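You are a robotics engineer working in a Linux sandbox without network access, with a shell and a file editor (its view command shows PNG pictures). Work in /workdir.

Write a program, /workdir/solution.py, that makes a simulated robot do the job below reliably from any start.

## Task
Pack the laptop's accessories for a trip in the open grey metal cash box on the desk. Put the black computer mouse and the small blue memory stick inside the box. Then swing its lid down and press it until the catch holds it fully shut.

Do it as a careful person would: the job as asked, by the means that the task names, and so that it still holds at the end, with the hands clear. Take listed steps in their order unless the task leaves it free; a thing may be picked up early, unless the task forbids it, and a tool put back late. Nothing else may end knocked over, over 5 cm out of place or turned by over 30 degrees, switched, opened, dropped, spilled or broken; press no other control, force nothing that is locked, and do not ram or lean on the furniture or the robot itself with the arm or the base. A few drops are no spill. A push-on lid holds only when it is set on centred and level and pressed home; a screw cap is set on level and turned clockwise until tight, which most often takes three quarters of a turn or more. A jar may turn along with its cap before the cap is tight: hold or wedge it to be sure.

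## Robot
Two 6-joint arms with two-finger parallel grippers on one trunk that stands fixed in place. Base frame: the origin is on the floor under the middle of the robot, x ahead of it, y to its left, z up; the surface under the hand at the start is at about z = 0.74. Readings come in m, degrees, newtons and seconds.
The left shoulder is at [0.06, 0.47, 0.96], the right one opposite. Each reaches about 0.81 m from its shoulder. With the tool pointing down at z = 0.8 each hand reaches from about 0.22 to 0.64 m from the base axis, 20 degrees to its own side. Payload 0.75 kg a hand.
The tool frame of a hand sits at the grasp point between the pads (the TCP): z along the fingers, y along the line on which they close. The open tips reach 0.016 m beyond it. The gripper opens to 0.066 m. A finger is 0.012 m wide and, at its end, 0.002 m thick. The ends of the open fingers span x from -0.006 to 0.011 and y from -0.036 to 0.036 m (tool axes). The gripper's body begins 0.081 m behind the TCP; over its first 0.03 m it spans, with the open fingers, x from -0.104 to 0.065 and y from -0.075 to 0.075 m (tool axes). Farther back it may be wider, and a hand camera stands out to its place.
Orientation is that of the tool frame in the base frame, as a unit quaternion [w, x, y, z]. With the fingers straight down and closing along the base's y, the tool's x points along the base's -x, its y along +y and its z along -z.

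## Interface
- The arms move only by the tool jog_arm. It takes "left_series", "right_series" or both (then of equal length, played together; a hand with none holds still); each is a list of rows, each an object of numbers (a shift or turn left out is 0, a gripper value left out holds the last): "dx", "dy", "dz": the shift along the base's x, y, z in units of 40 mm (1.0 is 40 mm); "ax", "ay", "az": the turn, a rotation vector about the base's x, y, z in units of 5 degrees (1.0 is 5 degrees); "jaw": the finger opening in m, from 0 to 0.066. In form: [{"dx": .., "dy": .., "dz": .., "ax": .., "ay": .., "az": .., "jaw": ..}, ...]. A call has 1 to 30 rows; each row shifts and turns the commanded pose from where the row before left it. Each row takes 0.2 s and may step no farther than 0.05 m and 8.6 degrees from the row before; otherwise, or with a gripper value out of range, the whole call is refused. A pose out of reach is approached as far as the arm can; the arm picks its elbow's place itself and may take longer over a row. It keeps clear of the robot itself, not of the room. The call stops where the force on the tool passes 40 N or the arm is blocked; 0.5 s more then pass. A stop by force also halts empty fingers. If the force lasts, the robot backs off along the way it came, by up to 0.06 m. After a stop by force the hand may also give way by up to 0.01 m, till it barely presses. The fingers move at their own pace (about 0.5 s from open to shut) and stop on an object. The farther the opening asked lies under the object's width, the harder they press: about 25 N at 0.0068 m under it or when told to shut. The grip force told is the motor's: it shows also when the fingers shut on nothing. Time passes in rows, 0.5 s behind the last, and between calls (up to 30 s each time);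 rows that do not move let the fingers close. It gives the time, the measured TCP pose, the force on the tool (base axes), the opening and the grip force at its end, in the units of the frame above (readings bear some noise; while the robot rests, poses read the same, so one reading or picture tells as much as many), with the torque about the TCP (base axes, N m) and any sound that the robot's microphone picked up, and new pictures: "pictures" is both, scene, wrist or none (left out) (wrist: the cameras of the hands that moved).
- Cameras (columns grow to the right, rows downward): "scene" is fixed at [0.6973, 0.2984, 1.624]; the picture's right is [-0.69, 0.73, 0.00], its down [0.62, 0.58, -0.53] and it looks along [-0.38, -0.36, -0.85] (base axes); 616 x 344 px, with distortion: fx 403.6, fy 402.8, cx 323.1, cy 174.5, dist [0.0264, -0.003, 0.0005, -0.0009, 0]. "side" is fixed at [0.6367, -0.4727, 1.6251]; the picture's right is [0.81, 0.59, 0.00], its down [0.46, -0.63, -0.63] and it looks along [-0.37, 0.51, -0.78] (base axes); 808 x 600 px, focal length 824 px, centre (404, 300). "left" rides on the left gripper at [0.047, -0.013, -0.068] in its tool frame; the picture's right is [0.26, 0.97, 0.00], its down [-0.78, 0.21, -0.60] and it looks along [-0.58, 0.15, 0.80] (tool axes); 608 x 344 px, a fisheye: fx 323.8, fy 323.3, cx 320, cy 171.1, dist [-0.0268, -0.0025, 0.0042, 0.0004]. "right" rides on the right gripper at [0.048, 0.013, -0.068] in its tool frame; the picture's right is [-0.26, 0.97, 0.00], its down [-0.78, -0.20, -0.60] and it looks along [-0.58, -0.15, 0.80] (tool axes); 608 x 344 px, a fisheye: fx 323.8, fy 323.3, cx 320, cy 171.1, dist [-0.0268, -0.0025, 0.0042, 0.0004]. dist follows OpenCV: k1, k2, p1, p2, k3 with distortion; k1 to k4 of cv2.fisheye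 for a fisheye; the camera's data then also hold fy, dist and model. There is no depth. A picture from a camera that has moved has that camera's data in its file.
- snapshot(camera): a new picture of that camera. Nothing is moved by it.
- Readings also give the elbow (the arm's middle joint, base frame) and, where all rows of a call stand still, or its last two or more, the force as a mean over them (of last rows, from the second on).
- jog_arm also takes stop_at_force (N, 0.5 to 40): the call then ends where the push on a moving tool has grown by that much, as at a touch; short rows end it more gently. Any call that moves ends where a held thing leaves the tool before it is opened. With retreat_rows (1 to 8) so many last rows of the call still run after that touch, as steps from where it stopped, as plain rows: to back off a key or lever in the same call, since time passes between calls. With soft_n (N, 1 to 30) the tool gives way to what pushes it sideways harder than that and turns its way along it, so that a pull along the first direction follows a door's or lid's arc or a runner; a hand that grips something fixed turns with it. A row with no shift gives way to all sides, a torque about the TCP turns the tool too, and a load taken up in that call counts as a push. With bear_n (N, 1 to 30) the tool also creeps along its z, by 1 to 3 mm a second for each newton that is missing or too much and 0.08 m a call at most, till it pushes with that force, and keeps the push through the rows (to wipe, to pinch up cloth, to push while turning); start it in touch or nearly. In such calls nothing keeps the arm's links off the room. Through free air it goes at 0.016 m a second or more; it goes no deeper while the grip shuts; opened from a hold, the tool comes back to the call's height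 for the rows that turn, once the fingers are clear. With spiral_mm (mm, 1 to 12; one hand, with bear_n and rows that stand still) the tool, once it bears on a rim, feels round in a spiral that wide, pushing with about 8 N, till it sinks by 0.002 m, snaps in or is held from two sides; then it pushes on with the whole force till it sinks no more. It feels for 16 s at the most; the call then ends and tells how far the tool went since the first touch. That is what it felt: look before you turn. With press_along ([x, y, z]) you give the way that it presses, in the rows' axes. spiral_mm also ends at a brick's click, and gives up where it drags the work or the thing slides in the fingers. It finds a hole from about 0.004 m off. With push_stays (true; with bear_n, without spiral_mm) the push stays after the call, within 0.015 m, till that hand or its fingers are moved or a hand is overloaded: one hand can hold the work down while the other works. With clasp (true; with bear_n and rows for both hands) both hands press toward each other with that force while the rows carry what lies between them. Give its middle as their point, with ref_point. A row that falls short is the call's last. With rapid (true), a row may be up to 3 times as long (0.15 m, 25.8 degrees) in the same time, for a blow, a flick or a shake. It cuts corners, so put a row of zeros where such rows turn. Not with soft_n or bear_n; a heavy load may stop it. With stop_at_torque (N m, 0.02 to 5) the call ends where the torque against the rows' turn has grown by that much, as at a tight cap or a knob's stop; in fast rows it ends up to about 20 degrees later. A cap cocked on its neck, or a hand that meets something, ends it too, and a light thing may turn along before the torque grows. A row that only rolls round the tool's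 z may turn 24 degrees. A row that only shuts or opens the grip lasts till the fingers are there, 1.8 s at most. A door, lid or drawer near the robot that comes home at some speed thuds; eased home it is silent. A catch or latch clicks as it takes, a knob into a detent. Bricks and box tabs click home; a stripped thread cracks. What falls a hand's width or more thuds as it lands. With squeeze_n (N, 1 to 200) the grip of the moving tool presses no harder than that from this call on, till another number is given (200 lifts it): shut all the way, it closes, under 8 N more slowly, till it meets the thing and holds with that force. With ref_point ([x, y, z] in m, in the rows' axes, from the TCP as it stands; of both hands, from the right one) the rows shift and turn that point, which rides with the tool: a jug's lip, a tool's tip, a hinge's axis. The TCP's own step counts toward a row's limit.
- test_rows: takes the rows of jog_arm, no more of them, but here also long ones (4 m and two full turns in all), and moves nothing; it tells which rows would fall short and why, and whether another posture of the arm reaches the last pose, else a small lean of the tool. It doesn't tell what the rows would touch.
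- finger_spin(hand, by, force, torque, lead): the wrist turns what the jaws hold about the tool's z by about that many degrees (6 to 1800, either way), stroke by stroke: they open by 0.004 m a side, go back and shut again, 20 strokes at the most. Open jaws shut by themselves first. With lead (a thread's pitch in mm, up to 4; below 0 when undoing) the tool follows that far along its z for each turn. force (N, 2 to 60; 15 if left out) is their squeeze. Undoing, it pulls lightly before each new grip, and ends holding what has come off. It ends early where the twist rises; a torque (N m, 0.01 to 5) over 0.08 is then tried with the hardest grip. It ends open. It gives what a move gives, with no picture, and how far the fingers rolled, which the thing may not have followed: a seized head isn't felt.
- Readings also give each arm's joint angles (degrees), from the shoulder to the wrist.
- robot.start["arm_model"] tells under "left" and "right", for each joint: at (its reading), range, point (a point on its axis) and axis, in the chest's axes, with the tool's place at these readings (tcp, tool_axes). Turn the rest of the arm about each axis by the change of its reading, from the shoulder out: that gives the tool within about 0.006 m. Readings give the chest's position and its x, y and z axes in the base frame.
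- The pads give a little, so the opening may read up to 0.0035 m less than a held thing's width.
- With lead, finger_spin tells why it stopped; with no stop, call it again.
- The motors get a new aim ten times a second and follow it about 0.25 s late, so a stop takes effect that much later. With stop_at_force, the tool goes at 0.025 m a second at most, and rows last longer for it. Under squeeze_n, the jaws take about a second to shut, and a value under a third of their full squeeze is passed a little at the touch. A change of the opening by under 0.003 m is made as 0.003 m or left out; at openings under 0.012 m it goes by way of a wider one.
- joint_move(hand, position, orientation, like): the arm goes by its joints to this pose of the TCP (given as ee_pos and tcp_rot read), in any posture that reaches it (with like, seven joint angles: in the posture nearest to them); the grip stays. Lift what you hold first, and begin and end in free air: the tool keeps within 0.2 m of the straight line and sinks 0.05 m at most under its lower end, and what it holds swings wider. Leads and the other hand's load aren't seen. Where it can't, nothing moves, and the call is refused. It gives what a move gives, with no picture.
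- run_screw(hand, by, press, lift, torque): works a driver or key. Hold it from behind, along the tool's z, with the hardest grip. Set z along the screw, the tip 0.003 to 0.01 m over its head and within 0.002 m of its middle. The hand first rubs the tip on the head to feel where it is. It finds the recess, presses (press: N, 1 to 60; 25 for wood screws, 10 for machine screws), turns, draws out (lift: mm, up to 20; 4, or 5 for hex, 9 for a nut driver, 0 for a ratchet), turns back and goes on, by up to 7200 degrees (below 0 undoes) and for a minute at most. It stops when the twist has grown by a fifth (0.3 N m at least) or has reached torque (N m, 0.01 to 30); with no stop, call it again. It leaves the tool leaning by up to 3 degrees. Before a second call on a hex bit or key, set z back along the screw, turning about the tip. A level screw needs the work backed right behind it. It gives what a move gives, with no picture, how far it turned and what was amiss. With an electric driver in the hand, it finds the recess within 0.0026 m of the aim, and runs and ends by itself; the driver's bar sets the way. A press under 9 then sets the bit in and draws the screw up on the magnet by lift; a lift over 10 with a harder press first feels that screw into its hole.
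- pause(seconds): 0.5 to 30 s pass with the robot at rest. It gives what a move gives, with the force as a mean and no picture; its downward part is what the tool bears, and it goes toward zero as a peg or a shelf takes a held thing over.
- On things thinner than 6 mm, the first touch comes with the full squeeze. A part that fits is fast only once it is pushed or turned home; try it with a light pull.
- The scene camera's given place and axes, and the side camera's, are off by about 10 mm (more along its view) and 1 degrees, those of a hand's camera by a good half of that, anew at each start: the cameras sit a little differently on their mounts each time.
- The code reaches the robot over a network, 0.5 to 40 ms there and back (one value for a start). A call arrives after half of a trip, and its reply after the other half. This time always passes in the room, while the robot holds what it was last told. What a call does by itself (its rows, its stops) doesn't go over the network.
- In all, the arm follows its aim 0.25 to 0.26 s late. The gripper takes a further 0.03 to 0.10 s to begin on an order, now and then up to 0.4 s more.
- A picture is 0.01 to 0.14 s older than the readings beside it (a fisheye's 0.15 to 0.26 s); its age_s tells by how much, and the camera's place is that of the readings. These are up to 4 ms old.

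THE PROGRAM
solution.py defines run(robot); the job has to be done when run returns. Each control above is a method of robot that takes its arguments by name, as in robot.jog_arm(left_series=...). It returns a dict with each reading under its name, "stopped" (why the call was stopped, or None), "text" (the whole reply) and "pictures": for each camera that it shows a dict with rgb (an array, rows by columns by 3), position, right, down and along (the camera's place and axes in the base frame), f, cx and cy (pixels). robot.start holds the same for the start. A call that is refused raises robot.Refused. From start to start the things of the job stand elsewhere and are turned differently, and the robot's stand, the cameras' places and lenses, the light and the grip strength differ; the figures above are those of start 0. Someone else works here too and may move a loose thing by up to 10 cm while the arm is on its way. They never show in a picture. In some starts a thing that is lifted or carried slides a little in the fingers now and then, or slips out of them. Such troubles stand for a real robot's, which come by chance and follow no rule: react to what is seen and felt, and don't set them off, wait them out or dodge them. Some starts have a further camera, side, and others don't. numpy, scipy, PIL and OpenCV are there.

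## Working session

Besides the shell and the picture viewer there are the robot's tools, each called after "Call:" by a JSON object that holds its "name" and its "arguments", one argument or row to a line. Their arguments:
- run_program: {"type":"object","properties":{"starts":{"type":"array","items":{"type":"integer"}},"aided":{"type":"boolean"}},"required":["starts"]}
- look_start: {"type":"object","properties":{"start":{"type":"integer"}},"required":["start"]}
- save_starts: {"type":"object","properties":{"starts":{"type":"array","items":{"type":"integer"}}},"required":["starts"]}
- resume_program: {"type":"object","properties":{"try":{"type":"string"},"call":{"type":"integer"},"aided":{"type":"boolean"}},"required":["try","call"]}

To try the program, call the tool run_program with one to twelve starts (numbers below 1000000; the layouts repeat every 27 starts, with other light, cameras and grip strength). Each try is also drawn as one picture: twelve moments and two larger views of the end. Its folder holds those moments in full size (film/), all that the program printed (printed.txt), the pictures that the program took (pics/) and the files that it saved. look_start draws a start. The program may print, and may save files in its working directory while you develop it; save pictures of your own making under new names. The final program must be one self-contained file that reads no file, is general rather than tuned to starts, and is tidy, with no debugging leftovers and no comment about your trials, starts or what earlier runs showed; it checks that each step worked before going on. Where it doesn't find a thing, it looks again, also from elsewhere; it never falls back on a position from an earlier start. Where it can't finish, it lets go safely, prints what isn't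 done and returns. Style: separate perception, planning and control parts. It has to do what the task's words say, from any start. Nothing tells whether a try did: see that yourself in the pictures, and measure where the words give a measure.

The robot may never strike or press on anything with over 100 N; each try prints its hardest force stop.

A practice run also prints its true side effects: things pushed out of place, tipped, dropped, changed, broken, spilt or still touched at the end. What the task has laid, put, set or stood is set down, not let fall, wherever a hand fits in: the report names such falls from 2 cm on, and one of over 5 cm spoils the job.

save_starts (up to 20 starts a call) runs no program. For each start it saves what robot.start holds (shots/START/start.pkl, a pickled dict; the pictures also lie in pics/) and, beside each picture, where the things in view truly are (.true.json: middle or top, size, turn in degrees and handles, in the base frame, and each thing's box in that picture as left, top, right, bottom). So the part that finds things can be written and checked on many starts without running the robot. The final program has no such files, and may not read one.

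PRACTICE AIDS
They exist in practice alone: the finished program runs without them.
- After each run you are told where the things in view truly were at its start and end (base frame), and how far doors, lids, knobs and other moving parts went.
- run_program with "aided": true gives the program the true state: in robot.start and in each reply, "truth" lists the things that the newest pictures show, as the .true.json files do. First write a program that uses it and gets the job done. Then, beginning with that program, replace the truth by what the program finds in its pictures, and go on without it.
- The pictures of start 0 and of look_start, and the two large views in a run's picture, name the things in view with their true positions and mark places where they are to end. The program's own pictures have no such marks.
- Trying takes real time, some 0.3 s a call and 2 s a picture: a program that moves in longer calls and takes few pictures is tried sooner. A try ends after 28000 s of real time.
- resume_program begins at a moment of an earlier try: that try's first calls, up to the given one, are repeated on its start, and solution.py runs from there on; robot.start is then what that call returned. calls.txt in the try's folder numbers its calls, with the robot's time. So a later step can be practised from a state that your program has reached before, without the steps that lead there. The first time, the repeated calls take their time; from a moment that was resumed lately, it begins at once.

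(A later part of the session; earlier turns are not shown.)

```bash
cd /workdir && cat dev/parts/60_job.py
```

```text
# =============================================================================
# The job
# =============================================================================

class Job:
    """Looks the desk over, packs both things and shuts the lid, checking each step."""
    # Places that a hand looks at to see the whole desk.
    SURVEY = (("left", (0.42, -0.1)), ("left", (0.3, 0.12)), ("left", (0.58, 0.08)), ("left", (0.5, 0.33)),
              ("right", (0.42, -0.22)), ("right", (0.58, -0.1)), ("right", (0.35, -0.05)))

    def __init__(self, robot):
        self.rig, self.desk = Rig(robot), Desk()
        self.models = {name: arm.model for name, arm in self.rig.arms.items()}
        self.viewpoints = []
        self.load = None  # the arm, the thing and its move, while a thing is held

    # --- moving about --------------------------------------------------------

    def room(self, arm):
        """The arm's room with what it holds and with the other arm in it."""
        _, thing, move = self.load if self.load and self.load[0] is arm else (None, None, None)
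        spheres = loaded_spheres(thing, move.lean) if thing else hand_spheres(arm.opening)
        other = self.rig.other(arm)
        blocks = [self.desk.obstacles(without=thing)]
        if not self.is_parked(other):
            centres, radii = arm_spheres(other.model, other.joints, hand_spheres(other.opening))
            blocks.append(Blocks(centres, np.tile(np.eye(3), (len(radii), 1, 1)), 0 * centres, radii + 0.01))
        return Room(arm.model, spheres, Blocks.joined(blocks))

    @staticmethod
    def is_parked(arm):
        return np.abs(arm.joints - parked(arm.model)).max() < 8 * DEG

    def travel(self, arm, joints):
        """Takes the arm, with what it holds, to these joint angles by a clear path."""
        loaded = bool(self.load) and self.load[0] is arm
        for _ in range(4):
            path = plan_path(self.room(arm), arm.joints, joints, self.desk.risk_of_fall if loaded else None)
            if path is not None and (arm.follow(path, pace=0.7 if loaded else 1.0, sag=0.015 if loaded else 0.008)
                                     or np.abs(arm.joints - joints).max() < 6 * DEG):
                return
            self.withdraw(arm)
        raise Trouble(f"there is no clear way for the {arm.name} arm")

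    def park(self, arm):
        if not self.is_parked(arm):
            self.travel(arm, parked(arm.model))

    def take_turn(self, hand):
        """The arm of that name, with the other one out of its way."""
        arm = self.rig.arms[hand]
        self.park(self.rig.other(arm))
        return arm

    def open_hand(self, arm, opening):
        if abs(arm.opening - opening) > 0.004:
            arm.grip(opening)

    # --- looking -------------------------------------------------------------

    def look_at(self, hand, place, distance=0.43, afresh=False):
        """A shot of a place on the desk by a hand camera, as a list; empty if the hand can't get to see it."""
        arm = self.take_turn(hand)
        self.open_hand(arm, FULL_OPEN)
        target = np.r_[place[:2], DESK_Z + 0.02]
        joints = plan_look(self.room(arm), arm.eye, arm.joints, target, distance, self.viewpoints if afresh else ())
        if joints is None:
            return []
        self.travel(arm, joints)
        self.viewpoints.append(arm.eye.camera(arm.pose).position)
        shot = self.rig.shot(hand)
        arm.eye.learn(shot.rgb)
        return [shot]

    def look_around(self, afresh):
        shots = [shot for hand, place in self.SURVEY for shot in self.look_at(hand, place, afresh=afresh)]
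        self.park(self.rig.arms["right"])
        return shots + self.rig.fixed_shots()

    def views(self, shots, known=None):
        return [self.rig.view(shot, known) for shot in shots]

    def sight(self, thing, shots, zone=DESK_ZONE):
        return sight_thing(thing, self.views(shots), self.desk.hiding(), zone, thing in self.desk.touched)

    def nearer_hand(self, place):
        return min(HANDS, key=lambda hand: np.linalg.norm(self.models[hand].shoulder[:2] - place[:2]))

    def survey(self):
        """Finds the box, gauges the cameras on it and finds everything else."""
        desk, shots = self.desk, []
        for arm in self.rig.arms.values():
            arm.eye.learn(self.rig.robot.start["pictures"][arm.name]["rgb"])
        for afresh in (False, True):
            shots += self.look_around(afresh)
            if desk.box is None:
                self.gauge_on_box(shots)
            if desk.box is None:
                continue
            for shape in BYSTANDERS:
                if shape not in desk.bystanders:
                    known = Blocks.joined([OPEN_BOX.bulk.at(desk.box)] + desk.standing())
                    spot = find_bystander(shape, self.views(shots, known), DESK_ZONE, known)
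                    if spot is not None:
                        desk.bystanders[shape] = spot
            if len(desk.bystanders) == len(BYSTANDERS):
                break
        if desk.box is None:
            raise Trouble("the cash box was not found")
        desk.explored = True
        for thing in (MOUSE, STICK):
            self.note(thing, agreed_state(self.sight(thing, shots), witnesses=2))
        DBG("survey", desk.box.round(3), {k.name: v.round(3) for k, v in (desk.bystanders | desk.things).items()},
            [(a.eye.support, (a.model.tilt / DEG).round(1)) for a in self.rig.arms.values()])

    def gauge_on_box(self, shots):
        views = self.views(shots)
        spot = find_box(OPEN_BOX, views, DESK_ZONE)
        found = None if spot is None else fit_box(OPEN_BOX, views, spot)
        if found:
            self.rig.correct(*found)
            self.desk.box = found[1].spot

    def note(self, thing, state):
        """Takes down where a thing lies; returns whether there was anything to take down."""
        if state is None:
            return False
        inside = self.desk.depth_in_box(state) > 0
        self.desk.things[thing] = np.r_[state[:3], BOX_FLOOR if inside else 0.0]
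        if not inside:
            self.desk.stood_on.append(state[:2])
        return True

    def search(self, thing):
        """Looks for a thing near its last place, in the box and then all over, until two viewpoints agree on it."""
        last = self.desk.things.pop(thing, None)
        looks = [(self.nearer_hand(place), place) for place in (last, self.desk.box) if place is not None]
        sightings = []
        for count, (hand, place) in enumerate(looks + 2 * list(self.SURVEY)):
            shots = self.look_at(hand, place, afresh=count > len(self.SURVEY))
            news = self.sight(thing, shots + (self.rig.fixed_shots() if count < 2 else []))
            sightings += news
            hint = agreed_state(news, witnesses=1)
            if hint is not None and agreed_state(sightings, witnesses=2) is None:
                sightings += self.sight(thing, self.look_at(self.nearer_hand(hint), hint, distance=0.3, afresh=True))
            DBG("  search", count, [(one.state[:2].round(3), round(one.support, 2)) for one in sightings])
            if self.note(thing, agreed_state(sightings, witnesses=2)):
                return
        raise Trouble(f"the {thing.name} was not found")

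    def look_closely(self, arm, thing, expected):
        """Sights the thing from near by with the hand's camera and takes its state down; None if it isn't seen."""
        view, hiding, touched = self.rig.view(self.rig.shot(arm.name)), self.desk.hiding(), thing in self.desk.touched
        expected = np.r_[expected[:3], self.desk.things[thing][3]]
        sighting = fit_thing(thing, view, hiding, expected, 0.4 * thing.half[1], touched, least_shown=0.55)
        if sighting.support < 0.7:
            state = agreed_state(sight_thing(thing, [view], hiding, zone_around(expected, 0.14), touched), witnesses=1)
            if state is not None:
                state[2:] = expected[2] + wrap(state[2] - expected[2], np.pi), expected[3]
                sighting = fit_thing(thing, view, hiding, state, 0.2 * thing.half[1], touched)
        DBG("  close %s support %.2f rise %.0f %s" % (((sighting.state - expected) * [1e3, 1e3, 1 / DEG, 1e3]).round(1), sighting.support, sighting.rise * 1e3, "" if sighting.is_upright else "TIPPED"))
        if sighting.support < 0.55:
            return None
        self.note(thing, sighting.state)
        return sighting

    def box_has_moved(self, shots):
        """Checks the box's spot on these shots, and follows it if it is no longer there."""
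        desk, views = self.desk, self.views(shots)
        found = fit_box(desk.box_shape, views, desk.box)
        if not found or found[1].supports.max() < 0.5:
            spot = find_box(desk.box_shape, views, zone_around(desk.box, 0.14))
            other = None if spot is None else fit_box(desk.box_shape, views, spot)
            if other and other[1].supports.max() > max(0.45, found[1].supports.max() + 0.1 if found else 0):
                found = other
        DBG("  box check", found and (((found[1].spot - desk.box) * [1e3, 1e3, 1 / DEG]).round(1), found[1].supports.round(2)))
        if not found or found[1].supports.max() < 0.45:
            return False
        spot = found[1].spot
        if np.abs(placed(OPEN_BOX.footprint, spot) - placed(OPEN_BOX.footprint, desk.box)).max() < 0.012:
            return False
        for thing, state in desk.things.items():
            if desk.is_packed(thing):
                state[:3] = *placed(unplaced(np.r_[state[:2], DESK_Z], desk.box)[None], spot)[0, :2], \
                    state[2] + spot[2] - desk.box[2]
        desk.box = spot
        return True

    # --- packing -------------------------------------------------------------

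    def reach_round(self, thing, move):
        """Homes in on the thing by the hand's camera and lowers the open fingers round it to the ground.

        Returns the last sighting of the thing, or None if it lies elsewhere by now.
        """
        arm, state = self.take_turn(move.hand), move.start
        goal = holding_pose(thing, move.lean, state)
        self.open_hand(arm, thing.opening)
        self.travel(arm, arm.model.joints(way_in(goal)[-1]))
        for back in (APPROACH, 0.05, 0.036):
            arm.settle(goal.shifted(-back * goal.R[:, 2]), tolerance=0.004)
            sighting = self.look_closely(arm, thing, state)
            if sighting is None:
                raise Trouble(f"the {thing.name} is not where it was expected")
            state = sighting.state
            if np.linalg.norm(state[:2] - move.start[:2]) > 0.02 or abs(wrap(state[2] - move.start[2])) > 12 * DEG:
                return None
            goal = holding_pose(thing, move.lean, state)
        way = goal.R[:, 2]
        self.desk.touched.add(thing)
        arm.settle(goal.shifted(-back * way), tolerance=0.0015)
        short = arm.feel_for(goal, way)
        DBG("  touch short %.1f" % (short * 1e3))
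        arm.back_off(way)
        if short > 0.011:
            raise Trouble(f"the fingers did not get down beside the {thing.name}")
        return sighting

    def slide(self, thing, move):
        """Holds the thing lightly and slides it over the desk."""
        arm, way = self.rig.arms[move.hand], move.end - move.start
        DBG(" slide", way.round(3))
        count = int(max(np.linalg.norm(way[:2]) / 0.008, abs(way[2]) / (4 * DEG))) + 2
        arm.grip(0.0, squeeze=7)
        arm.skim([holding_pose(thing, move.lean, state) for state in np.linspace(move.start, move.end, count)])
        self.let_go(arm, thing, move.end)

    def lift(self, thing, move, leniency):
        """Grips the thing and lifts it, at first only a little to see that it stays in the fingers."""
        arm = self.rig.arms[move.hand]
        arm.grip(0.0)
        gripped, ground = arm.opening, arm.pose
        DBG("  grip", arm.opening)
        if not arm.holds(thing) or gripped < thing.firm_grip - leniency:
            raise Trouble(f"the fingers got no firm grip on the {thing.name}")
        self.load = arm, thing, move
        for height in (0.014, LIFT):
            arm.settle(ground.shifted(height * upward(ground)), tolerance=0.008)
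            DBG("  lift %.0f" % (arm.error(ground)[0][2] * -1e3), arm.opening)
            if not arm.holds(thing) or arm.opening < gripped - 0.0008 - leniency:
                raise Trouble(f"the {thing.name} slipped")

    def carry_over(self, state):
        """Takes the held thing to above the state; returns the pose in which it will rest there."""
        arm, thing, move = self.load
        goal = holding_pose(thing, move.lean, state)
        self.travel(arm, arm.model.joints(way_up(goal)[-1]))
        arm.settle(way_up(goal)[-1], tolerance=0.003)
        if not arm.holds(thing):
            raise Trouble(f"the {thing.name} slipped out")
        return goal

    def lower(self, goal):
        """Lowers the held thing until it rests; returns how far above the goal that is."""
        arm, up = self.load[0], upward(goal)
        short = arm.feel_for(goal, -up)
        DBG("  rests short %.1f" % (short * 1e3), arm.opening)
        arm.back_off(-up)
        return short

    def let_go(self, arm, thing, state):
        arm.grip(min(thing.opening, 2 * thing.half[1] + 0.012))
        self.load = None
        self.note(thing, state)
        arm.shift(LIFT * upward(arm.pose))

    def deliver(self, shunned):
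        """Puts the held thing at the end of its move, or at another place if that fails."""
        arm, thing, move = self.load
        for _ in range(4):
            DBG(" to", move.end.round(3), "in box" if self.desk.depth_in_box(move.end) > 0 else "relay")
            goal = self.carry_over(move.end)
            if not self.box_has_moved(self.rig.fixed_shots()):
                short = self.lower(goal)
                if short < 0.02:
                    return self.let_go(arm, thing, move.end)
                print(f"Trying another place: the {thing.name} met something on its way down.")
                arm.shift((LIFT - short) * upward(goal))
                shunned.append(move.end)
            move = MovePlanner(self.models, self.desk, thing, shunned).with_best_end(move)
            if move is None:
                break
        raise Trouble(f"no place was found for the {thing.name}")

    def withdraw(self, arm):
        """Takes a hand that is low over the desk up and away from whatever it is at."""
        low = DESK_Z + 0.1 - arm.pose.p[2]
        if low > 0:
            arm.shift(low * upward(arm.pose))

    def put_back(self):
        """Sets the held thing down where it was taken from."""
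        arm, thing, move = self.load
        goal = holding_pose(thing, move.lean, move.start)
        if np.linalg.norm(arm.error(goal)[0][:2]) > 0.025:
            self.carry_over(move.start)
        for _ in range(4):
            if self.lower(goal) < 0.012:
                break
        self.let_go(arm, thing, move.start)

    def free_hands(self):
        """After a trouble: sets down what is still held, opens the fingers and lifts them clear."""
        if self.load:
            arm, thing, _ = self.load
            if arm.holds(thing):
                self.put_back()
            else:
                self.load = None
                self.desk.things[thing][:2] = arm.pose.p[:2]
        for arm in self.rig.arms.values():
            if arm.pose.p[2] < DESK_Z + 0.06:
                self.open_hand(arm, max(arm.opening + 0.012, STICK.opening) if arm.opening < 0.05 else FULL_OPEN)
            self.withdraw(arm)

    def make_move(self, thing, move, leniency, shunned):
        """Slides or carries the thing; returns whether it is known where it lies then."""
        sighting = self.reach_round(thing, move)
        if sighting is None:
            return True
        move = move._replace(start=sighting.state)
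        if move.slides:
            self.slide(thing, move)
        else:
            self.lift(thing, move, leniency if sighting.is_upright else thing.half[1])
            self.deliver(shunned)
        return self.look_closely(self.rig.arms[move.hand], thing, self.desk.things[thing]) is not None

    def pack(self, thing):
        """Moves the thing, once or more often, until it is seen to lie in the box."""
        tried, shunned, troubles, located = [], [], 0, thing in self.desk.things
        for _ in range(10):
            if not located:
                self.search(thing)
            if self.desk.is_packed(thing):
                return
            move = MovePlanner(self.models, self.desk, thing, shunned).best_move(tried)
            if move is None:
                raise Trouble(f"the {thing.name} lies where no hand can take it")
            DBG(thing.name, self.desk.things[thing].round(3), move.hand, (LEANS[move.lean] / DEG).round(), round(move.start[2] / DEG))
            tried.append(move)
            try:
                located = self.make_move(thing, move, 0.0008 * troubles, shunned)
            except Trouble as trouble:
                print(f"Trying again: {trouble}.")
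                self.free_hands()
                troubles, located = troubles + 1, False
        if not located or not self.desk.is_packed(thing):
            raise Trouble(f"the {thing.name} could not be put into the box")

    def check_contents(self):
        """Looks into the box, and takes down where both things lie."""
        shots = self.look_at(self.nearer_hand(self.desk.box), self.desk.box, distance=0.33)
        self.box_has_moved(shots + self.rig.fixed_shots())
        for thing in (MOUSE, STICK):
            state = agreed_state(self.sight(thing, shots, zone_around(self.desk.box, 0.15)), witnesses=1)
            DBG("  contents", thing.name, None if state is None else state.round(3))
            if not self.note(thing, state):
                self.search(thing)

    def fill_box(self):
        """Packs both things; one that can't be had at first is tried again after the other."""
        for _ in range(3):
            for thing in self.desk.unpacked():
                try:
                    self.pack(thing)
                except Trouble as trouble:
                    print(f"Left for later: {trouble}.")
                    self.free_hands()
            self.check_contents()
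            if not self.desk.unpacked():
                return
        raise Trouble("packing failed again and again")

    # --- the lid -------------------------------------------------------------

    def reach_for_stroke(self, plan):
        """Plans a stroke and takes a shut hand to its first pose, anew if the box has moved meanwhile."""
        for _ in range(3):
            stroke = plan(self.models, self.desk)
            if stroke is None:
                break
            arm, poses = self.take_turn(stroke[0]), stroke[1]
            DBG(plan.__name__, arm.name, poses[0].p.round(3), poses[0].R[:, 2].round(2))
            self.open_hand(arm, 0.0)
            self.travel(arm, arm.model.joints(poses[0]))
            if not self.box_has_moved(self.rig.fixed_shots()):
                arm.settle(poses[0], tolerance=0.004)
                return arm, poses
        raise Trouble("no hand can reach the lid")

    def lid_is_down(self, hand):
        views = self.views(self.look_at(hand, self.desk.box, distance=0.4) + self.rig.fixed_shots())
        fits = [fit_box(shape, views, self.desk.box) for shape in (SHUT_BOX, OPEN_BOX)]
        shut, still_open = (np.sum((found[1].supports - 0.3).clip(0) ** 2) if found else 0 for found in fits)
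        DBG("  lid", [found and found[1].supports.round(2) for found in fits])
        return shut > max(still_open, 0.02)

    def swing_lid(self):
        arm, poses = self.reach_for_stroke(plan_swing)
        arm.follow(np.array([arm.model.joints(pose) for pose in poses]), pace=0.4)
        arm.rest(1.0)
        DBG("  swung", arm.clicks, (arm.error(poses[-1])[0] * 1e3).round())
        return arm

    def press_lid(self, force):
        arm, (_, top, _) = self.reach_for_stroke(plan_press)
        arm.feel_for(top, -UP)
        arm.press_down(force)
        DBG("  pressed", arm.clicks, round((arm.pose.p[2] - top.p[2]) * 1e3, 1), arm.force)
        arm.back_off(-UP, 0.06)

    def clicks(self):
        return sum(arm.clicks for arm in self.rig.arms.values())

    def shut_lid(self):
        """Swings the lid down and presses it, until the catch has been heard and the lid is seen to be shut."""
        earlier = self.clicks()
        for _ in range(3):
            try:
                arm = self.swing_lid()
                if self.clicks() > earlier or self.lid_is_down(arm.name):
                    break
            except Trouble as trouble:
                print(f"Trying again: {trouble}.")
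        else:
            raise Trouble("the lid did not come down")
        self.desk.box_shape = SHUT_BOX
        for force in (20, 26, 30):
            try:
                self.press_lid(force)
            except Trouble as trouble:
                print(f"Trying again: {trouble}.")
                self.free_hands()
                continue
            if self.clicks() > earlier and self.lid_is_down(self.nearer_hand(self.desk.box)):
                return
        raise Trouble("the catch was not heard to hold the lid")

    def clear_away(self):
        self.free_hands()
        for arm in self.rig.arms.values():
            self.park(arm)


def run(robot):
    """Does the job as far as it can be done, and leaves the hands empty and clear."""
    job = Job(robot)
    try:
        job.survey()
        job.fill_box()
        job.shut_lid()
        print("Done: the mouse and the memory stick are in the box and its lid is shut.")
    except Trouble as trouble:
        undone = [f"the {thing.name} is not in the box" for thing in job.desk.unpacked()] + ["the lid is not latched"]
        print(f"Not done, since {trouble}: {'; '.join(undone)}.")
    try:
        job.clear_away()
    except Trouble as trouble:
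        print(f"The hands could not be taken clear: {trouble}.")
```

```bash
cd /workdir && cat dev/parts/30_desk.py dev/parts/40_plan.py
```

```text
# =============================================================================
# What is known about the desk
# =============================================================================

DESK_ZONE = ((0.17, 0.86), (-0.42, 0.55))  # x and y ranges in which things are looked for
DESK_TOP = Blocks.spanning(upright, (0.16, 0.9), (-0.8, 0.8), (DESK_Z - 0.1, DESK_Z), rounding=0)
PLATFORM = Blocks.spanning(upright, (-0.4, 0.18), (-0.65, 0.65), (0.7, 0.83))  # what the arms stand on
CLEAR_Z = DESK_Z + 0.26  # nothing on or beside a desk is taken to stand taller than this


def unexplored(x_range, y_range, top=CLEAR_Z):
    return Blocks.spanning(upright, x_range, y_range, (DESK_Z, top))


def zone_around(spot, radius):
    return tuple((middle - radius, middle + radius) for middle in spot[:2])


class Desk:
    """Where the box, the things to pack and the bystanders are."""

    def __init__(self):
        self.box, self.box_shape = None, OPEN_BOX
        self.bystanders = {}
        self.things = {}
        self.touched = set()  # things that may no longer be upright
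        self.stood_on = []  # places on which a thing has been seen to lie
        self.explored = False

    def standing(self):
        return [shape.bulk.at(spot) for shape, spot in self.bystanders.items()]

    def hiding(self):
        return Blocks.joined([self.box_shape.hiding.at(self.box)] + self.standing())

    def surroundings(self, without=None):
        """All that the arms keep clear of, but for the desk top and the box."""
        if not self.explored:
            return [PLATFORM, unexplored((0.16, 0.9), (-0.8, 0.8))]
        (low, high), farthest = DESK_ZONE[1], max([self.box[0] + 0.2] + [s[0] for s in self.bystanders.values()])
        return ([PLATFORM, unexplored((0.3, 0.9), (-0.9, low - 0.08)), unexplored((0.3, 0.9), (high, 0.9)),
                 unexplored((farthest + 0.075, 1.2), (-0.9, 0.9), top=1.6)] + self.standing()
                + [thing.bulk.at(state[:3]) for thing, state in self.things.items()
                   if thing is not without and self.box_shape is OPEN_BOX])

    def obstacles(self, without=None):
        box = [self.box_shape.bulk.at(self.box)] if self.explored else []
        return Blocks.joined(self.surroundings(without) + box)

    def depth_in_box(self, places):
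        """How far places (x, y) lie within the box's walls; below zero outside."""
        own = unplaced(upright(places[..., 0], places[..., 1], DESK_Z), self.box)
        return np.minimum(BOX_HALF_LENGTH - np.abs(own[..., 0]), BOX_BACK - np.abs(own[..., 1]))

    def is_packed(self, thing):
        """Whether the thing lies within the box's walls along its whole length."""
        if thing not in self.things:
            return False
        centres = placed(thing.spheres[:, :3], self.things[thing][:3])
        return self.depth_in_box(centres).min() > 0.75 * thing.half[1] - 0.008

    def unpacked(self):
        return [thing for thing in (MOUSE, STICK) if not self.is_packed(thing)]

    def depth_on_desk(self, places):
        """How far places lie within the area that is surely desk: that between the things that stand on it."""
        corners = [placed(shape.footprint, spot)[:, :2]
                   for shape, spot in [(OPEN_BOX, self.box), *self.bystanders.items()]]
        sides = ConvexHull(np.vstack(corners + self.stood_on)).equations
        return -np.max(places[..., :2] @ sides[:, :2].T + sides[:, 2], -1)

    def sure_places(self, margin):
        places = grid(*(np.arange(low, high, 0.025) for low, high in DESK_ZONE))
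        return places[(self.depth_on_desk(places) > margin) & (self.depth_in_box(places) < 0)]

    def risk_of_fall(self, points):
        """Grows with the height of a load, and where it could slip off the desk or onto a bystander."""
        below = upright(points[..., 0], points[..., 1], DESK_Z + 0.01)
        margin = np.minimum(self.depth_on_desk(points) + 0.03,
                            Blocks.joined([PLATFORM] + self.standing()).distance(below))
        return 150 * (points[..., 2] - DESK_Z) ** 2 + 6 * np.exp(-np.maximum(margin, 0) / 0.025)


# =============================================================================
# Planning
# =============================================================================

DOWN = np.diag([-1.0, 1.0, -1.0])  # fingers down, closing along y
BAD, HOPELESS = 30.0, 1000.0


class Room:
    """Rates postures of one arm by their distance from obstacles and from the arm's limits.

    The ends of the fingers may come up to the blocks given as touched.
    """
    FINGER_ENDS = 6

    def __init__(self, model, spheres, blocks, touched=None):
        self.model, self.spheres, self.touched = model, spheres, touched
        self.blocks = blocks if touched else Blocks.joined([blocks, DESK_TOP])

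    def clearance(self, joints):
        centres, radii = arm_spheres(self.model, joints, self.spheres)
        clearance = np.min(self.blocks.distance(centres) - radii, -1)
        if self.touched:
            rest = self.touched.distance(centres[..., self.FINGER_ENDS:, :]) - radii[self.FINGER_ENDS:]
            clearance = np.minimum(clearance, np.min(rest, -1) + 0.008)
        return clearance

    def cost(self, joints, wary=0.007):
        slack = self.model.slack(joints)
        cost = np.full(slack.shape, HOPELESS)
        within = slack > 1.0 * DEG
        if within.any():
            cost[within] = 2.5 * np.exp(-slack[within] / (4 * DEG)) + crowding(self.clearance(joints[within]), wary)
        return cost

    def worst_cost(self, poses):
        """For many alternatives, the highest cost among a list of poses."""
        cost = np.zeros(poses[0].p.shape[:-1])
        for pose in poses:
            alive = cost < BAD
            cost[alive] = np.maximum(cost[alive], self.cost(self.model.joints(pose.pick(alive))))
        return np.where(cost < BAD, cost, HOPELESS)


def crowding(clearance, wary=0.007):
    nearness = np.exp(np.minimum(-clearance / wary, 4))
    return 3 * nearness + 4 * nearness ** 2


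def parked(model):
    """Joint angles that keep an arm beside the desk and out of the cameras' way."""
    heading = turn_about(2, np.sign(model.shoulder[1]) * 50 * DEG)
    return model.joints(Pose(model.shoulder + heading @ [0.22, 0, 0.13], heading @ DOWN))


def plan_path(room, start, goal, risk=None):
    """Joint angles along a smooth path that keeps clear and shuns the risk of places; None if there is none."""
    rng = np.random.default_rng(0)
    t = np.linspace(0, 1, 30)[:, None]
    bends = np.hstack([4 * t * (1 - t) ** 3, 6 * t ** 2 * (1 - t) ** 2, 4 * t ** 3 * (1 - t)])
    straight = start + t * (goal - start)
    least = min(0.008, np.min(room.clearance(np.array([start, goal]))) - 0.003)

    def rate(paths):
        steps = np.linalg.norm(np.diff(paths, axis=1) * [0.5, 0.4, 0.3, 0.05, 0.1, 0.03], axis=-1)
        clearance, slack = room.clearance(paths), room.model.slack(paths)
        burden = 1 + 25 * np.exp(np.minimum(-clearance / 0.012, 2)) + 5 * np.exp(np.minimum(-slack / (3 * DEG), 2))
        if risk:
            burden += risk(room.model.pose(paths).p)
        faults = np.maximum(least - clearance, 0) * 300 + np.maximum(-slack[:, 1:-1], 0).max(1, keepdims=True) * 3
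        return np.sum(steps * (burden[:, 1:] + burden[:, :-1]) / 2, 1) + faults.sum(1), faults.sum(1) == 0

    size = np.clip(np.abs(goal - start)[:3].max() * 2, 0.2, 1)
    mean, spread = np.zeros((3, 6)), np.tile([0.25, 0.35, 0.35, 0.15, 0.3, 0.3], (3, 1)) * size
    best = mean
    for _ in range(9):
        offsets = mean + spread * rng.normal(size=(110, 3, 6))
        offsets[0], offsets[1] = best, mean
        costs, clear = rate(straight + bends @ offsets)
        order = np.argsort(costs)
        best, elite = offsets[order[0]], offsets[order[:14]]
        mean, spread = elite.mean(0), 0.35 * spread + 0.75 * elite.std(0)
    return straight + bends @ best if clear[order[0]] else None


def plan_look(room, eye, joints_now, target, distance, earlier=()):
    """Joint angles from which the hand camera sees the target, from another side than earlier; or None."""
    sights = unit(np.c_[grid(*[np.arange(-0.9, 0.91, 0.15)] * 2), -np.ones(13 * 13)])
    ray = eye.nominal.rays(eye.nominal.centre - [0, 70])
    swing = np.cross(DOWN @ ray, sights)
    aimed = turn(unit(swing) * np.arccos(sights @ DOWN @ ray)[:, None]) @ DOWN
    rolls = np.arange(0, 360, 20) * DEG
    R = (turn(sights[:, None] * rolls[:, None]) @ aimed[:, None]).reshape(-1, 3, 3)
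    sights = np.repeat(sights, len(rolls), 0)
    eyes = target - distance * sights
    joints = room.model.joints(Pose(eyes - R @ eye.nominal.position, R))
    cost = (room.cost(joints, wary=0.015) + 2 * (1 + sights[:, 2]) + 2 * (1 + R[:, 2, 2])
            + 0.15 * np.abs(joints - joints_now).sum(1))
    if room.blocks.distance(target) > 0:
        cost += 3 * room.blocks.hide(np.broadcast_to(target, eyes.shape), eyes)
    for position in earlier:
        cost += 2 * np.exp(-np.sum((eyes - position) ** 2, 1) / 0.1 ** 2)
    best = np.argmin(cost)
    return joints[best] if cost[best] < 8 else None


LEANS = grid(np.arange(-40, 41, 8), np.arange(-18, 19, 9)) * DEG  # about the closing line and the thing's length
ALL_LEANS = np.arange(len(LEANS))
APPROACH, LIFT = 0.085, 0.075
TWINS = np.array([[0, 0, 0, 0], [0, 0, np.pi, 0]])  # added to a state: as it is, and end for end
Move = namedtuple("Move", "hand lean start end slides")  # start and end are states of the thing


def holding_pose(thing, lean, state):
    """The tool's pose, fingertips on the ground, on a thing in this state; lean and state may hold many."""
    pitch, roll = LEANS[lean].T
    R = DOWN @ turn_about(1, pitch) @ turn_about(0, roll)
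    tip_height = np.abs(np.sin(roll)) * thing.opening / 2 + np.abs(np.sin(pitch)) * 0.005
    tip = thing.WAIST * UP + R[..., 2] * ((tip_height - thing.WAIST) / R[..., 2, 2])[..., None]
    heading = turn_about(2, state[..., 2])
    origin = upright(state[..., 0], state[..., 1], DESK_Z + state[..., 3])
    return Pose(origin + (heading @ (tip - R @ TIP)[..., None])[..., 0], heading @ R)


def upward(pose):
    """The way up that keeps a thing midway between the fingers."""
    return unit(UP - pose.R[..., 1] * pose.R[..., 2:, 1])


def way_up(pose):
    return [pose.shifted(share * LIFT * upward(pose)) for share in (0, 0.25, 0.6, 1)]


def way_in(pose):
    return [pose.shifted(-share * APPROACH * pose.R[..., 2]) for share in (0.5, 1)]


def loaded_spheres(thing, lean):
    """The spheres of a hand with the thing in it."""
    hold = holding_pose(thing, lean, np.zeros(4))
    centres = (thing.spheres[:, :3] + DESK_Z * UP - hold.p) @ hold.R
    return np.r_[hand_spheres(2 * thing.half[1]), np.c_[centres, thing.spheres[:, 3]]]


class MovePlanner:
    """Chooses how to take a thing and where to put it: into the box, or where a hand can take it on from.

    A hand that leans sideways has one fingertip above the thing's waist. It can't lift the
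    thing then, but it can slide it out of a tight spot.
    """
    RELAY, SLIDE = 1.2, 1.5

    def __init__(self, models, desk, thing, shunned):
        self.desk, self.thing, self.obstacles = desk, thing, desk.obstacles(without=thing)
        self.rooms = {hand: Room(model, hand_spheres(thing.opening), self.obstacles, DESK_TOP)
                      for hand, model in models.items()}
        self.lean_cost = 0.5 * np.sum(((LEANS - [4 * DEG, 0]) / [30 * DEG, 12 * DEG]) ** 2, 1)
        self.lifting = ALL_LEANS[np.abs(np.sin(LEANS[:, 1])) * (thing.opening / 2 + thing.half[1]) < thing.WAIST]
        inside, inside_cost = self._box_states(shunned)
        packing = {hand: self._stations(hand, inside, False) + inside_cost[:, None] for hand in HANDS}
        self.outside, outside_cost = self._desk_states(shunned)
        setting = {hand: self._stations(hand, self.outside, True) + outside_cost[:, None] for hand in HANDS}
        relay_costs = self._taking_costs(setting, packing) + self.RELAY
        self.states = np.r_[inside, self.outside]
        self.finisher = np.r_[np.full(len(inside), -1), relay_costs.argmin(0)]  # the hand that takes it on, if any
        self.onward = {hand: np.r_[packing[hand], setting[hand] + relay_costs.min(0)[:, None]] for hand in HANDS}
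        self.slide_cost = self._taking_costs(setting, self.onward).min(0) + self.SLIDE

    def _taking_costs(self, stations, onward):
        """For each hand and state on the desk, the cost of lifting the thing there, by either end, and going on."""
        costs = np.array([(stations[hand] + self.lean_cost + onward[hand].min(0)).min(1) for hand in HANDS])
        return np.repeat(costs.reshape(len(HANDS), -1, 2).min(2), 2, axis=1)

    def _crowding(self, states):
        centres = placed(self.thing.spheres[:, :3], states[..., :3])
        return crowding(self.obstacles.distance(centres).min(-1) - self.thing.half[1])

    def _states(self, places, yaws, level, shunned):
        """States with room for the thing, each next to its twin that is turned end for end, and their costs."""
        states = grid(np.arange(len(places)), yaws, [level])
        states = np.c_[places[states[:, 0].astype(int)], states[:, 1:]]
        cost = self._crowding(states)
        for place in shunned:
            cost += 2 * np.exp(-np.sum((states[:, :2] - place[:2]) ** 2, 1) / 0.03 ** 2)
        return (states[cost < 3, None] + TWINS).reshape(-1, 4), np.repeat(cost[cost < 3], 2)

    def _box_states(self, shunned):
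        places = placed(grid(np.linspace(-0.09, 0.09, 13), np.linspace(-0.05, 0.046, 9), [0]), self.desk.box)[:, :2]
        states, cost = self._states(places, self.desk.box[2] + np.arange(0, 180, 15) * DEG, BOX_FLOOR, shunned)
        if len(self.desk.unpacked()) > 1:  # keeps one end of the box free for the other thing
            along = unplaced(upright(states[:, 0], states[:, 1], DESK_Z), self.desk.box)[:, 0]
            cost += 15 * np.maximum(0.04 - np.abs(along), 0)
        return states, cost

    def _desk_states(self, shunned):
        places = self.desk.sure_places(self.thing.half[0] + 0.01)
        return self._states(places, np.arange(0, 180, 20) * DEG, 0.0, shunned)

    def _stations(self, hand, states, with_approach):
        """The cost of lifting the thing from each state, or setting it down there, by each lean."""
        pose = holding_pose(self.thing, self.lifting, states[:, None])
        costs = np.full((len(states), len(LEANS)), HOPELESS)
        costs[:, self.lifting] = self.rooms[hand].worst_cost(
            way_up(pose) + (way_in(pose) if with_approach else []))
        return costs

    def _lifts(self, hand, start, finishers=(-1, 0, 1)):
        """By each lean, the best move into the box and the best ones onto the desk for either hand, with costs."""
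        costs = self._stations(hand, start[None], True) + self.lean_cost + self.onward[hand]
        best = [(np.argmin(np.where(self.finisher == finisher, costs[:, lean], np.inf)), lean)
                for finisher in finishers for lean in self.lifting]
        return [(costs[end, lean], Move(hand, lean, start, self.states[end], False)) for end, lean in best]

    def _slides(self, hand, start):
        """By each lean, the best slide to a state near by from which the thing can be lifted, with costs."""
        moves = self.outside - start
        moves[:, 2] = wrap(moves[:, 2])
        lengths = np.linalg.norm(moves[:, :2], axis=1)
        near = (lengths > 0.02) & (lengths < 0.13) & (np.abs(moves[:, 2]) < 45 * DEG) & (self.slide_cost < BAD)
        if not near.any():
            return []
        ways, room = start + np.linspace(0.2, 1, 5)[:, None, None] * moves[near], self.rooms[hand]
        poses = [holding_pose(self.thing, ALL_LEANS, states[:, None]) for states in ways]
        going = self.slide_cost[near] + self._crowding(ways).max(0) + 5 * lengths[near] + np.abs(moves[near, 2]) / 2
        going = going[:, None] + room.worst_cost(way_up(poses[-1]) + poses[:-1])
        first = holding_pose(self.thing, ALL_LEANS, start)
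        costs = room.worst_cost([first] + way_in(first)) + self.lean_cost + going.min(0)
        return [(costs[lean], Move(hand, lean, start, ways[-1, np.argmin(going[:, lean])], True)) for lean in ALL_LEANS]

    def _carrying_path(self, move):
        model = self.rooms[move.hand].model
        ends = [model.joints(way_up(holding_pose(self.thing, move.lean, end))[-1]) for end in (move.start, move.end)]
        room = Room(model, loaded_spheres(self.thing, move.lean), self.obstacles)
        return plan_path(room, *ends, self.desk.risk_of_fall)

    def _carrying_cost(self, move):
        """Grows where the thing has to be taken high, far or over unsafe ground."""
        if move.slides:
            return 0.0
        path = self._carrying_path(move)
        if path is None:
            return HOPELESS
        points = self.rooms[move.hand].model.pose(path).p
        return 0.6 * self.desk.risk_of_fall(points[1:]) @ np.linalg.norm(np.diff(points, axis=0), axis=1)

    def _later_carrying_cost(self, move):
        """The cost of carrying the thing from the end of the move into the box."""
        if ends_in_box(move):
            return 0.0
        cost, last = min((option for hand in HANDS for start in move.end + TWINS
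                          for option in self._lifts(hand, start, finishers=[-1])), key=lambda pair: pair[0])
        return min(self._carrying_cost(last), 5) if cost < BAD else 2.0

    def best_move(self, tried):
        """The best next move, or None. Moves like those tried at this place count as worse, and so do detours."""
        state = self.desk.things[self.thing]
        here = [old for old in tried if np.linalg.norm(old.start[:2] - state[:2]) < 0.025]

        def rated(options):
            return [(cost + sum(likeness(old, move) for old in here) + (0 if ends_in_box(move) else 0.3 * len(tried)),
                     move) for hand in HANDS for start in state + TWINS for cost, move in options(hand, start)]

        moves = rated(self._lifts)
        if min(cost for cost, _ in moves) > self.slide_cost.min(initial=HOPELESS):
            moves += rated(self._slides)
        best, least = None, HOPELESS / 2
        for cost, move in sorted(moves, key=lambda pair: pair[0])[:20]:
            if cost < least - 0.5:
                cost += self._carrying_cost(move) + self._later_carrying_cost(move)
                if cost < least:
                    best, least = move, cost
        DBG("  options", round(least, 1))
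        return best

    def with_best_end(self, move):
        """The move with the best state in which to set the held thing down; None if there is none."""
        costs = self.onward[move.hand][:, move.lean]
        return move._replace(end=self.states[np.argmin(costs)]) if costs.min() < HOPELESS / 2 else None


def ends_in_box(move):
    return move.end[3] == BOX_FLOOR


def likeness(one, other):
    if one.slides != other.slides:
        return 0.0
    same_side = one.hand == other.hand and abs(wrap(one.start[2] - other.start[2])) < 30 * DEG
    return 1.5 if same_side and np.abs(LEANS[one.lean] - LEANS[other.lean]).max() < 10 * DEG else 0.5


def pushing_orientations():
    """Orientations of a hand that pushes with its fingertips, and a cost that grows with their lean."""
    leans = np.r_[[[0, 0]], grid([12, 24, 36, 48], np.arange(0, 360, 30))] * DEG
    tilts = turn(leans[:, :1] * upright(np.cos(leans[:, 1]), np.sin(leans[:, 1]), 0))
    spins = turn_about(2, np.arange(0, 360, 30) * DEG) @ DOWN
    return (tilts[:, None] @ spins).reshape(-1, 3, 3), np.repeat(0.5 * (leans[:, 0] / (30 * DEG)) ** 2, len(spins))


def best_stroke(models, desk, waypoints, place_cost):
    """The hand and the poses that best take shut fingertips through the waypoints; None if none can.

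    A waypoint is the tips' places (one for each alternative) and the lid's angle then.
    """
    R, lean_cost = pushing_orientations()
    surroundings, best, least = Blocks.joined(desk.surroundings()), None, HOPELESS / 2
    poses = [Pose(placed(tips, desk.box)[:, None] - R @ TIP, np.broadcast_to(R, (len(tips),) + R.shape))
             for tips, _ in waypoints]
    for hand, model in models.items():
        rooms = [Room(model, hand_spheres(0), surroundings, box_shape(angle).bulk.at(desk.box))
                 for _, angle in waypoints]
        cost = np.max([room.worst_cost([pose]) for room, pose in zip(rooms, poses)], 0)
        cost += lean_cost + place_cost[:, None]
        if cost.min() < least:
            index, least = np.unravel_index(np.argmin(cost), cost.shape), cost.min()
            best = hand, [pose.pick(index) for pose in poses]
    return best


def plan_swing(models, desk):
    """A stroke that comes down behind the open lid and pushes it over until it sinks by its own weight."""
    along, out = np.linspace(-0.09, 0.09, 7), 0.135
    behind = box_lid(LID_OPEN)(along, out, LID_THICK + 0.055)
    arc = [(box_lid(angle)(along, out, LID_THICK + 0.014), angle) for angle in np.linspace(LID_OPEN, 45 * DEG, 5)]
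    return best_stroke(models, desk, [(behind + 0.03 * UP, LID_OPEN), (behind, LID_OPEN)] + arc, 30 * along ** 2)


def plan_press(models, desk):
    """A stroke down onto the lowered lid, near its catch and beside its handle."""
    along, out = grid(np.linspace(-0.09, 0.09, 7), [0.115, 0.13, 0.145]).T
    top = box_lid(0.0)(along, out, LID_THICK)
    return best_stroke(models, desk, [(top + 0.05 * UP, 0.0), (top, 0.0), (top - 0.025 * UP, 0.0)],
                       60 * along ** 2 + 12 * (0.145 - out))
```

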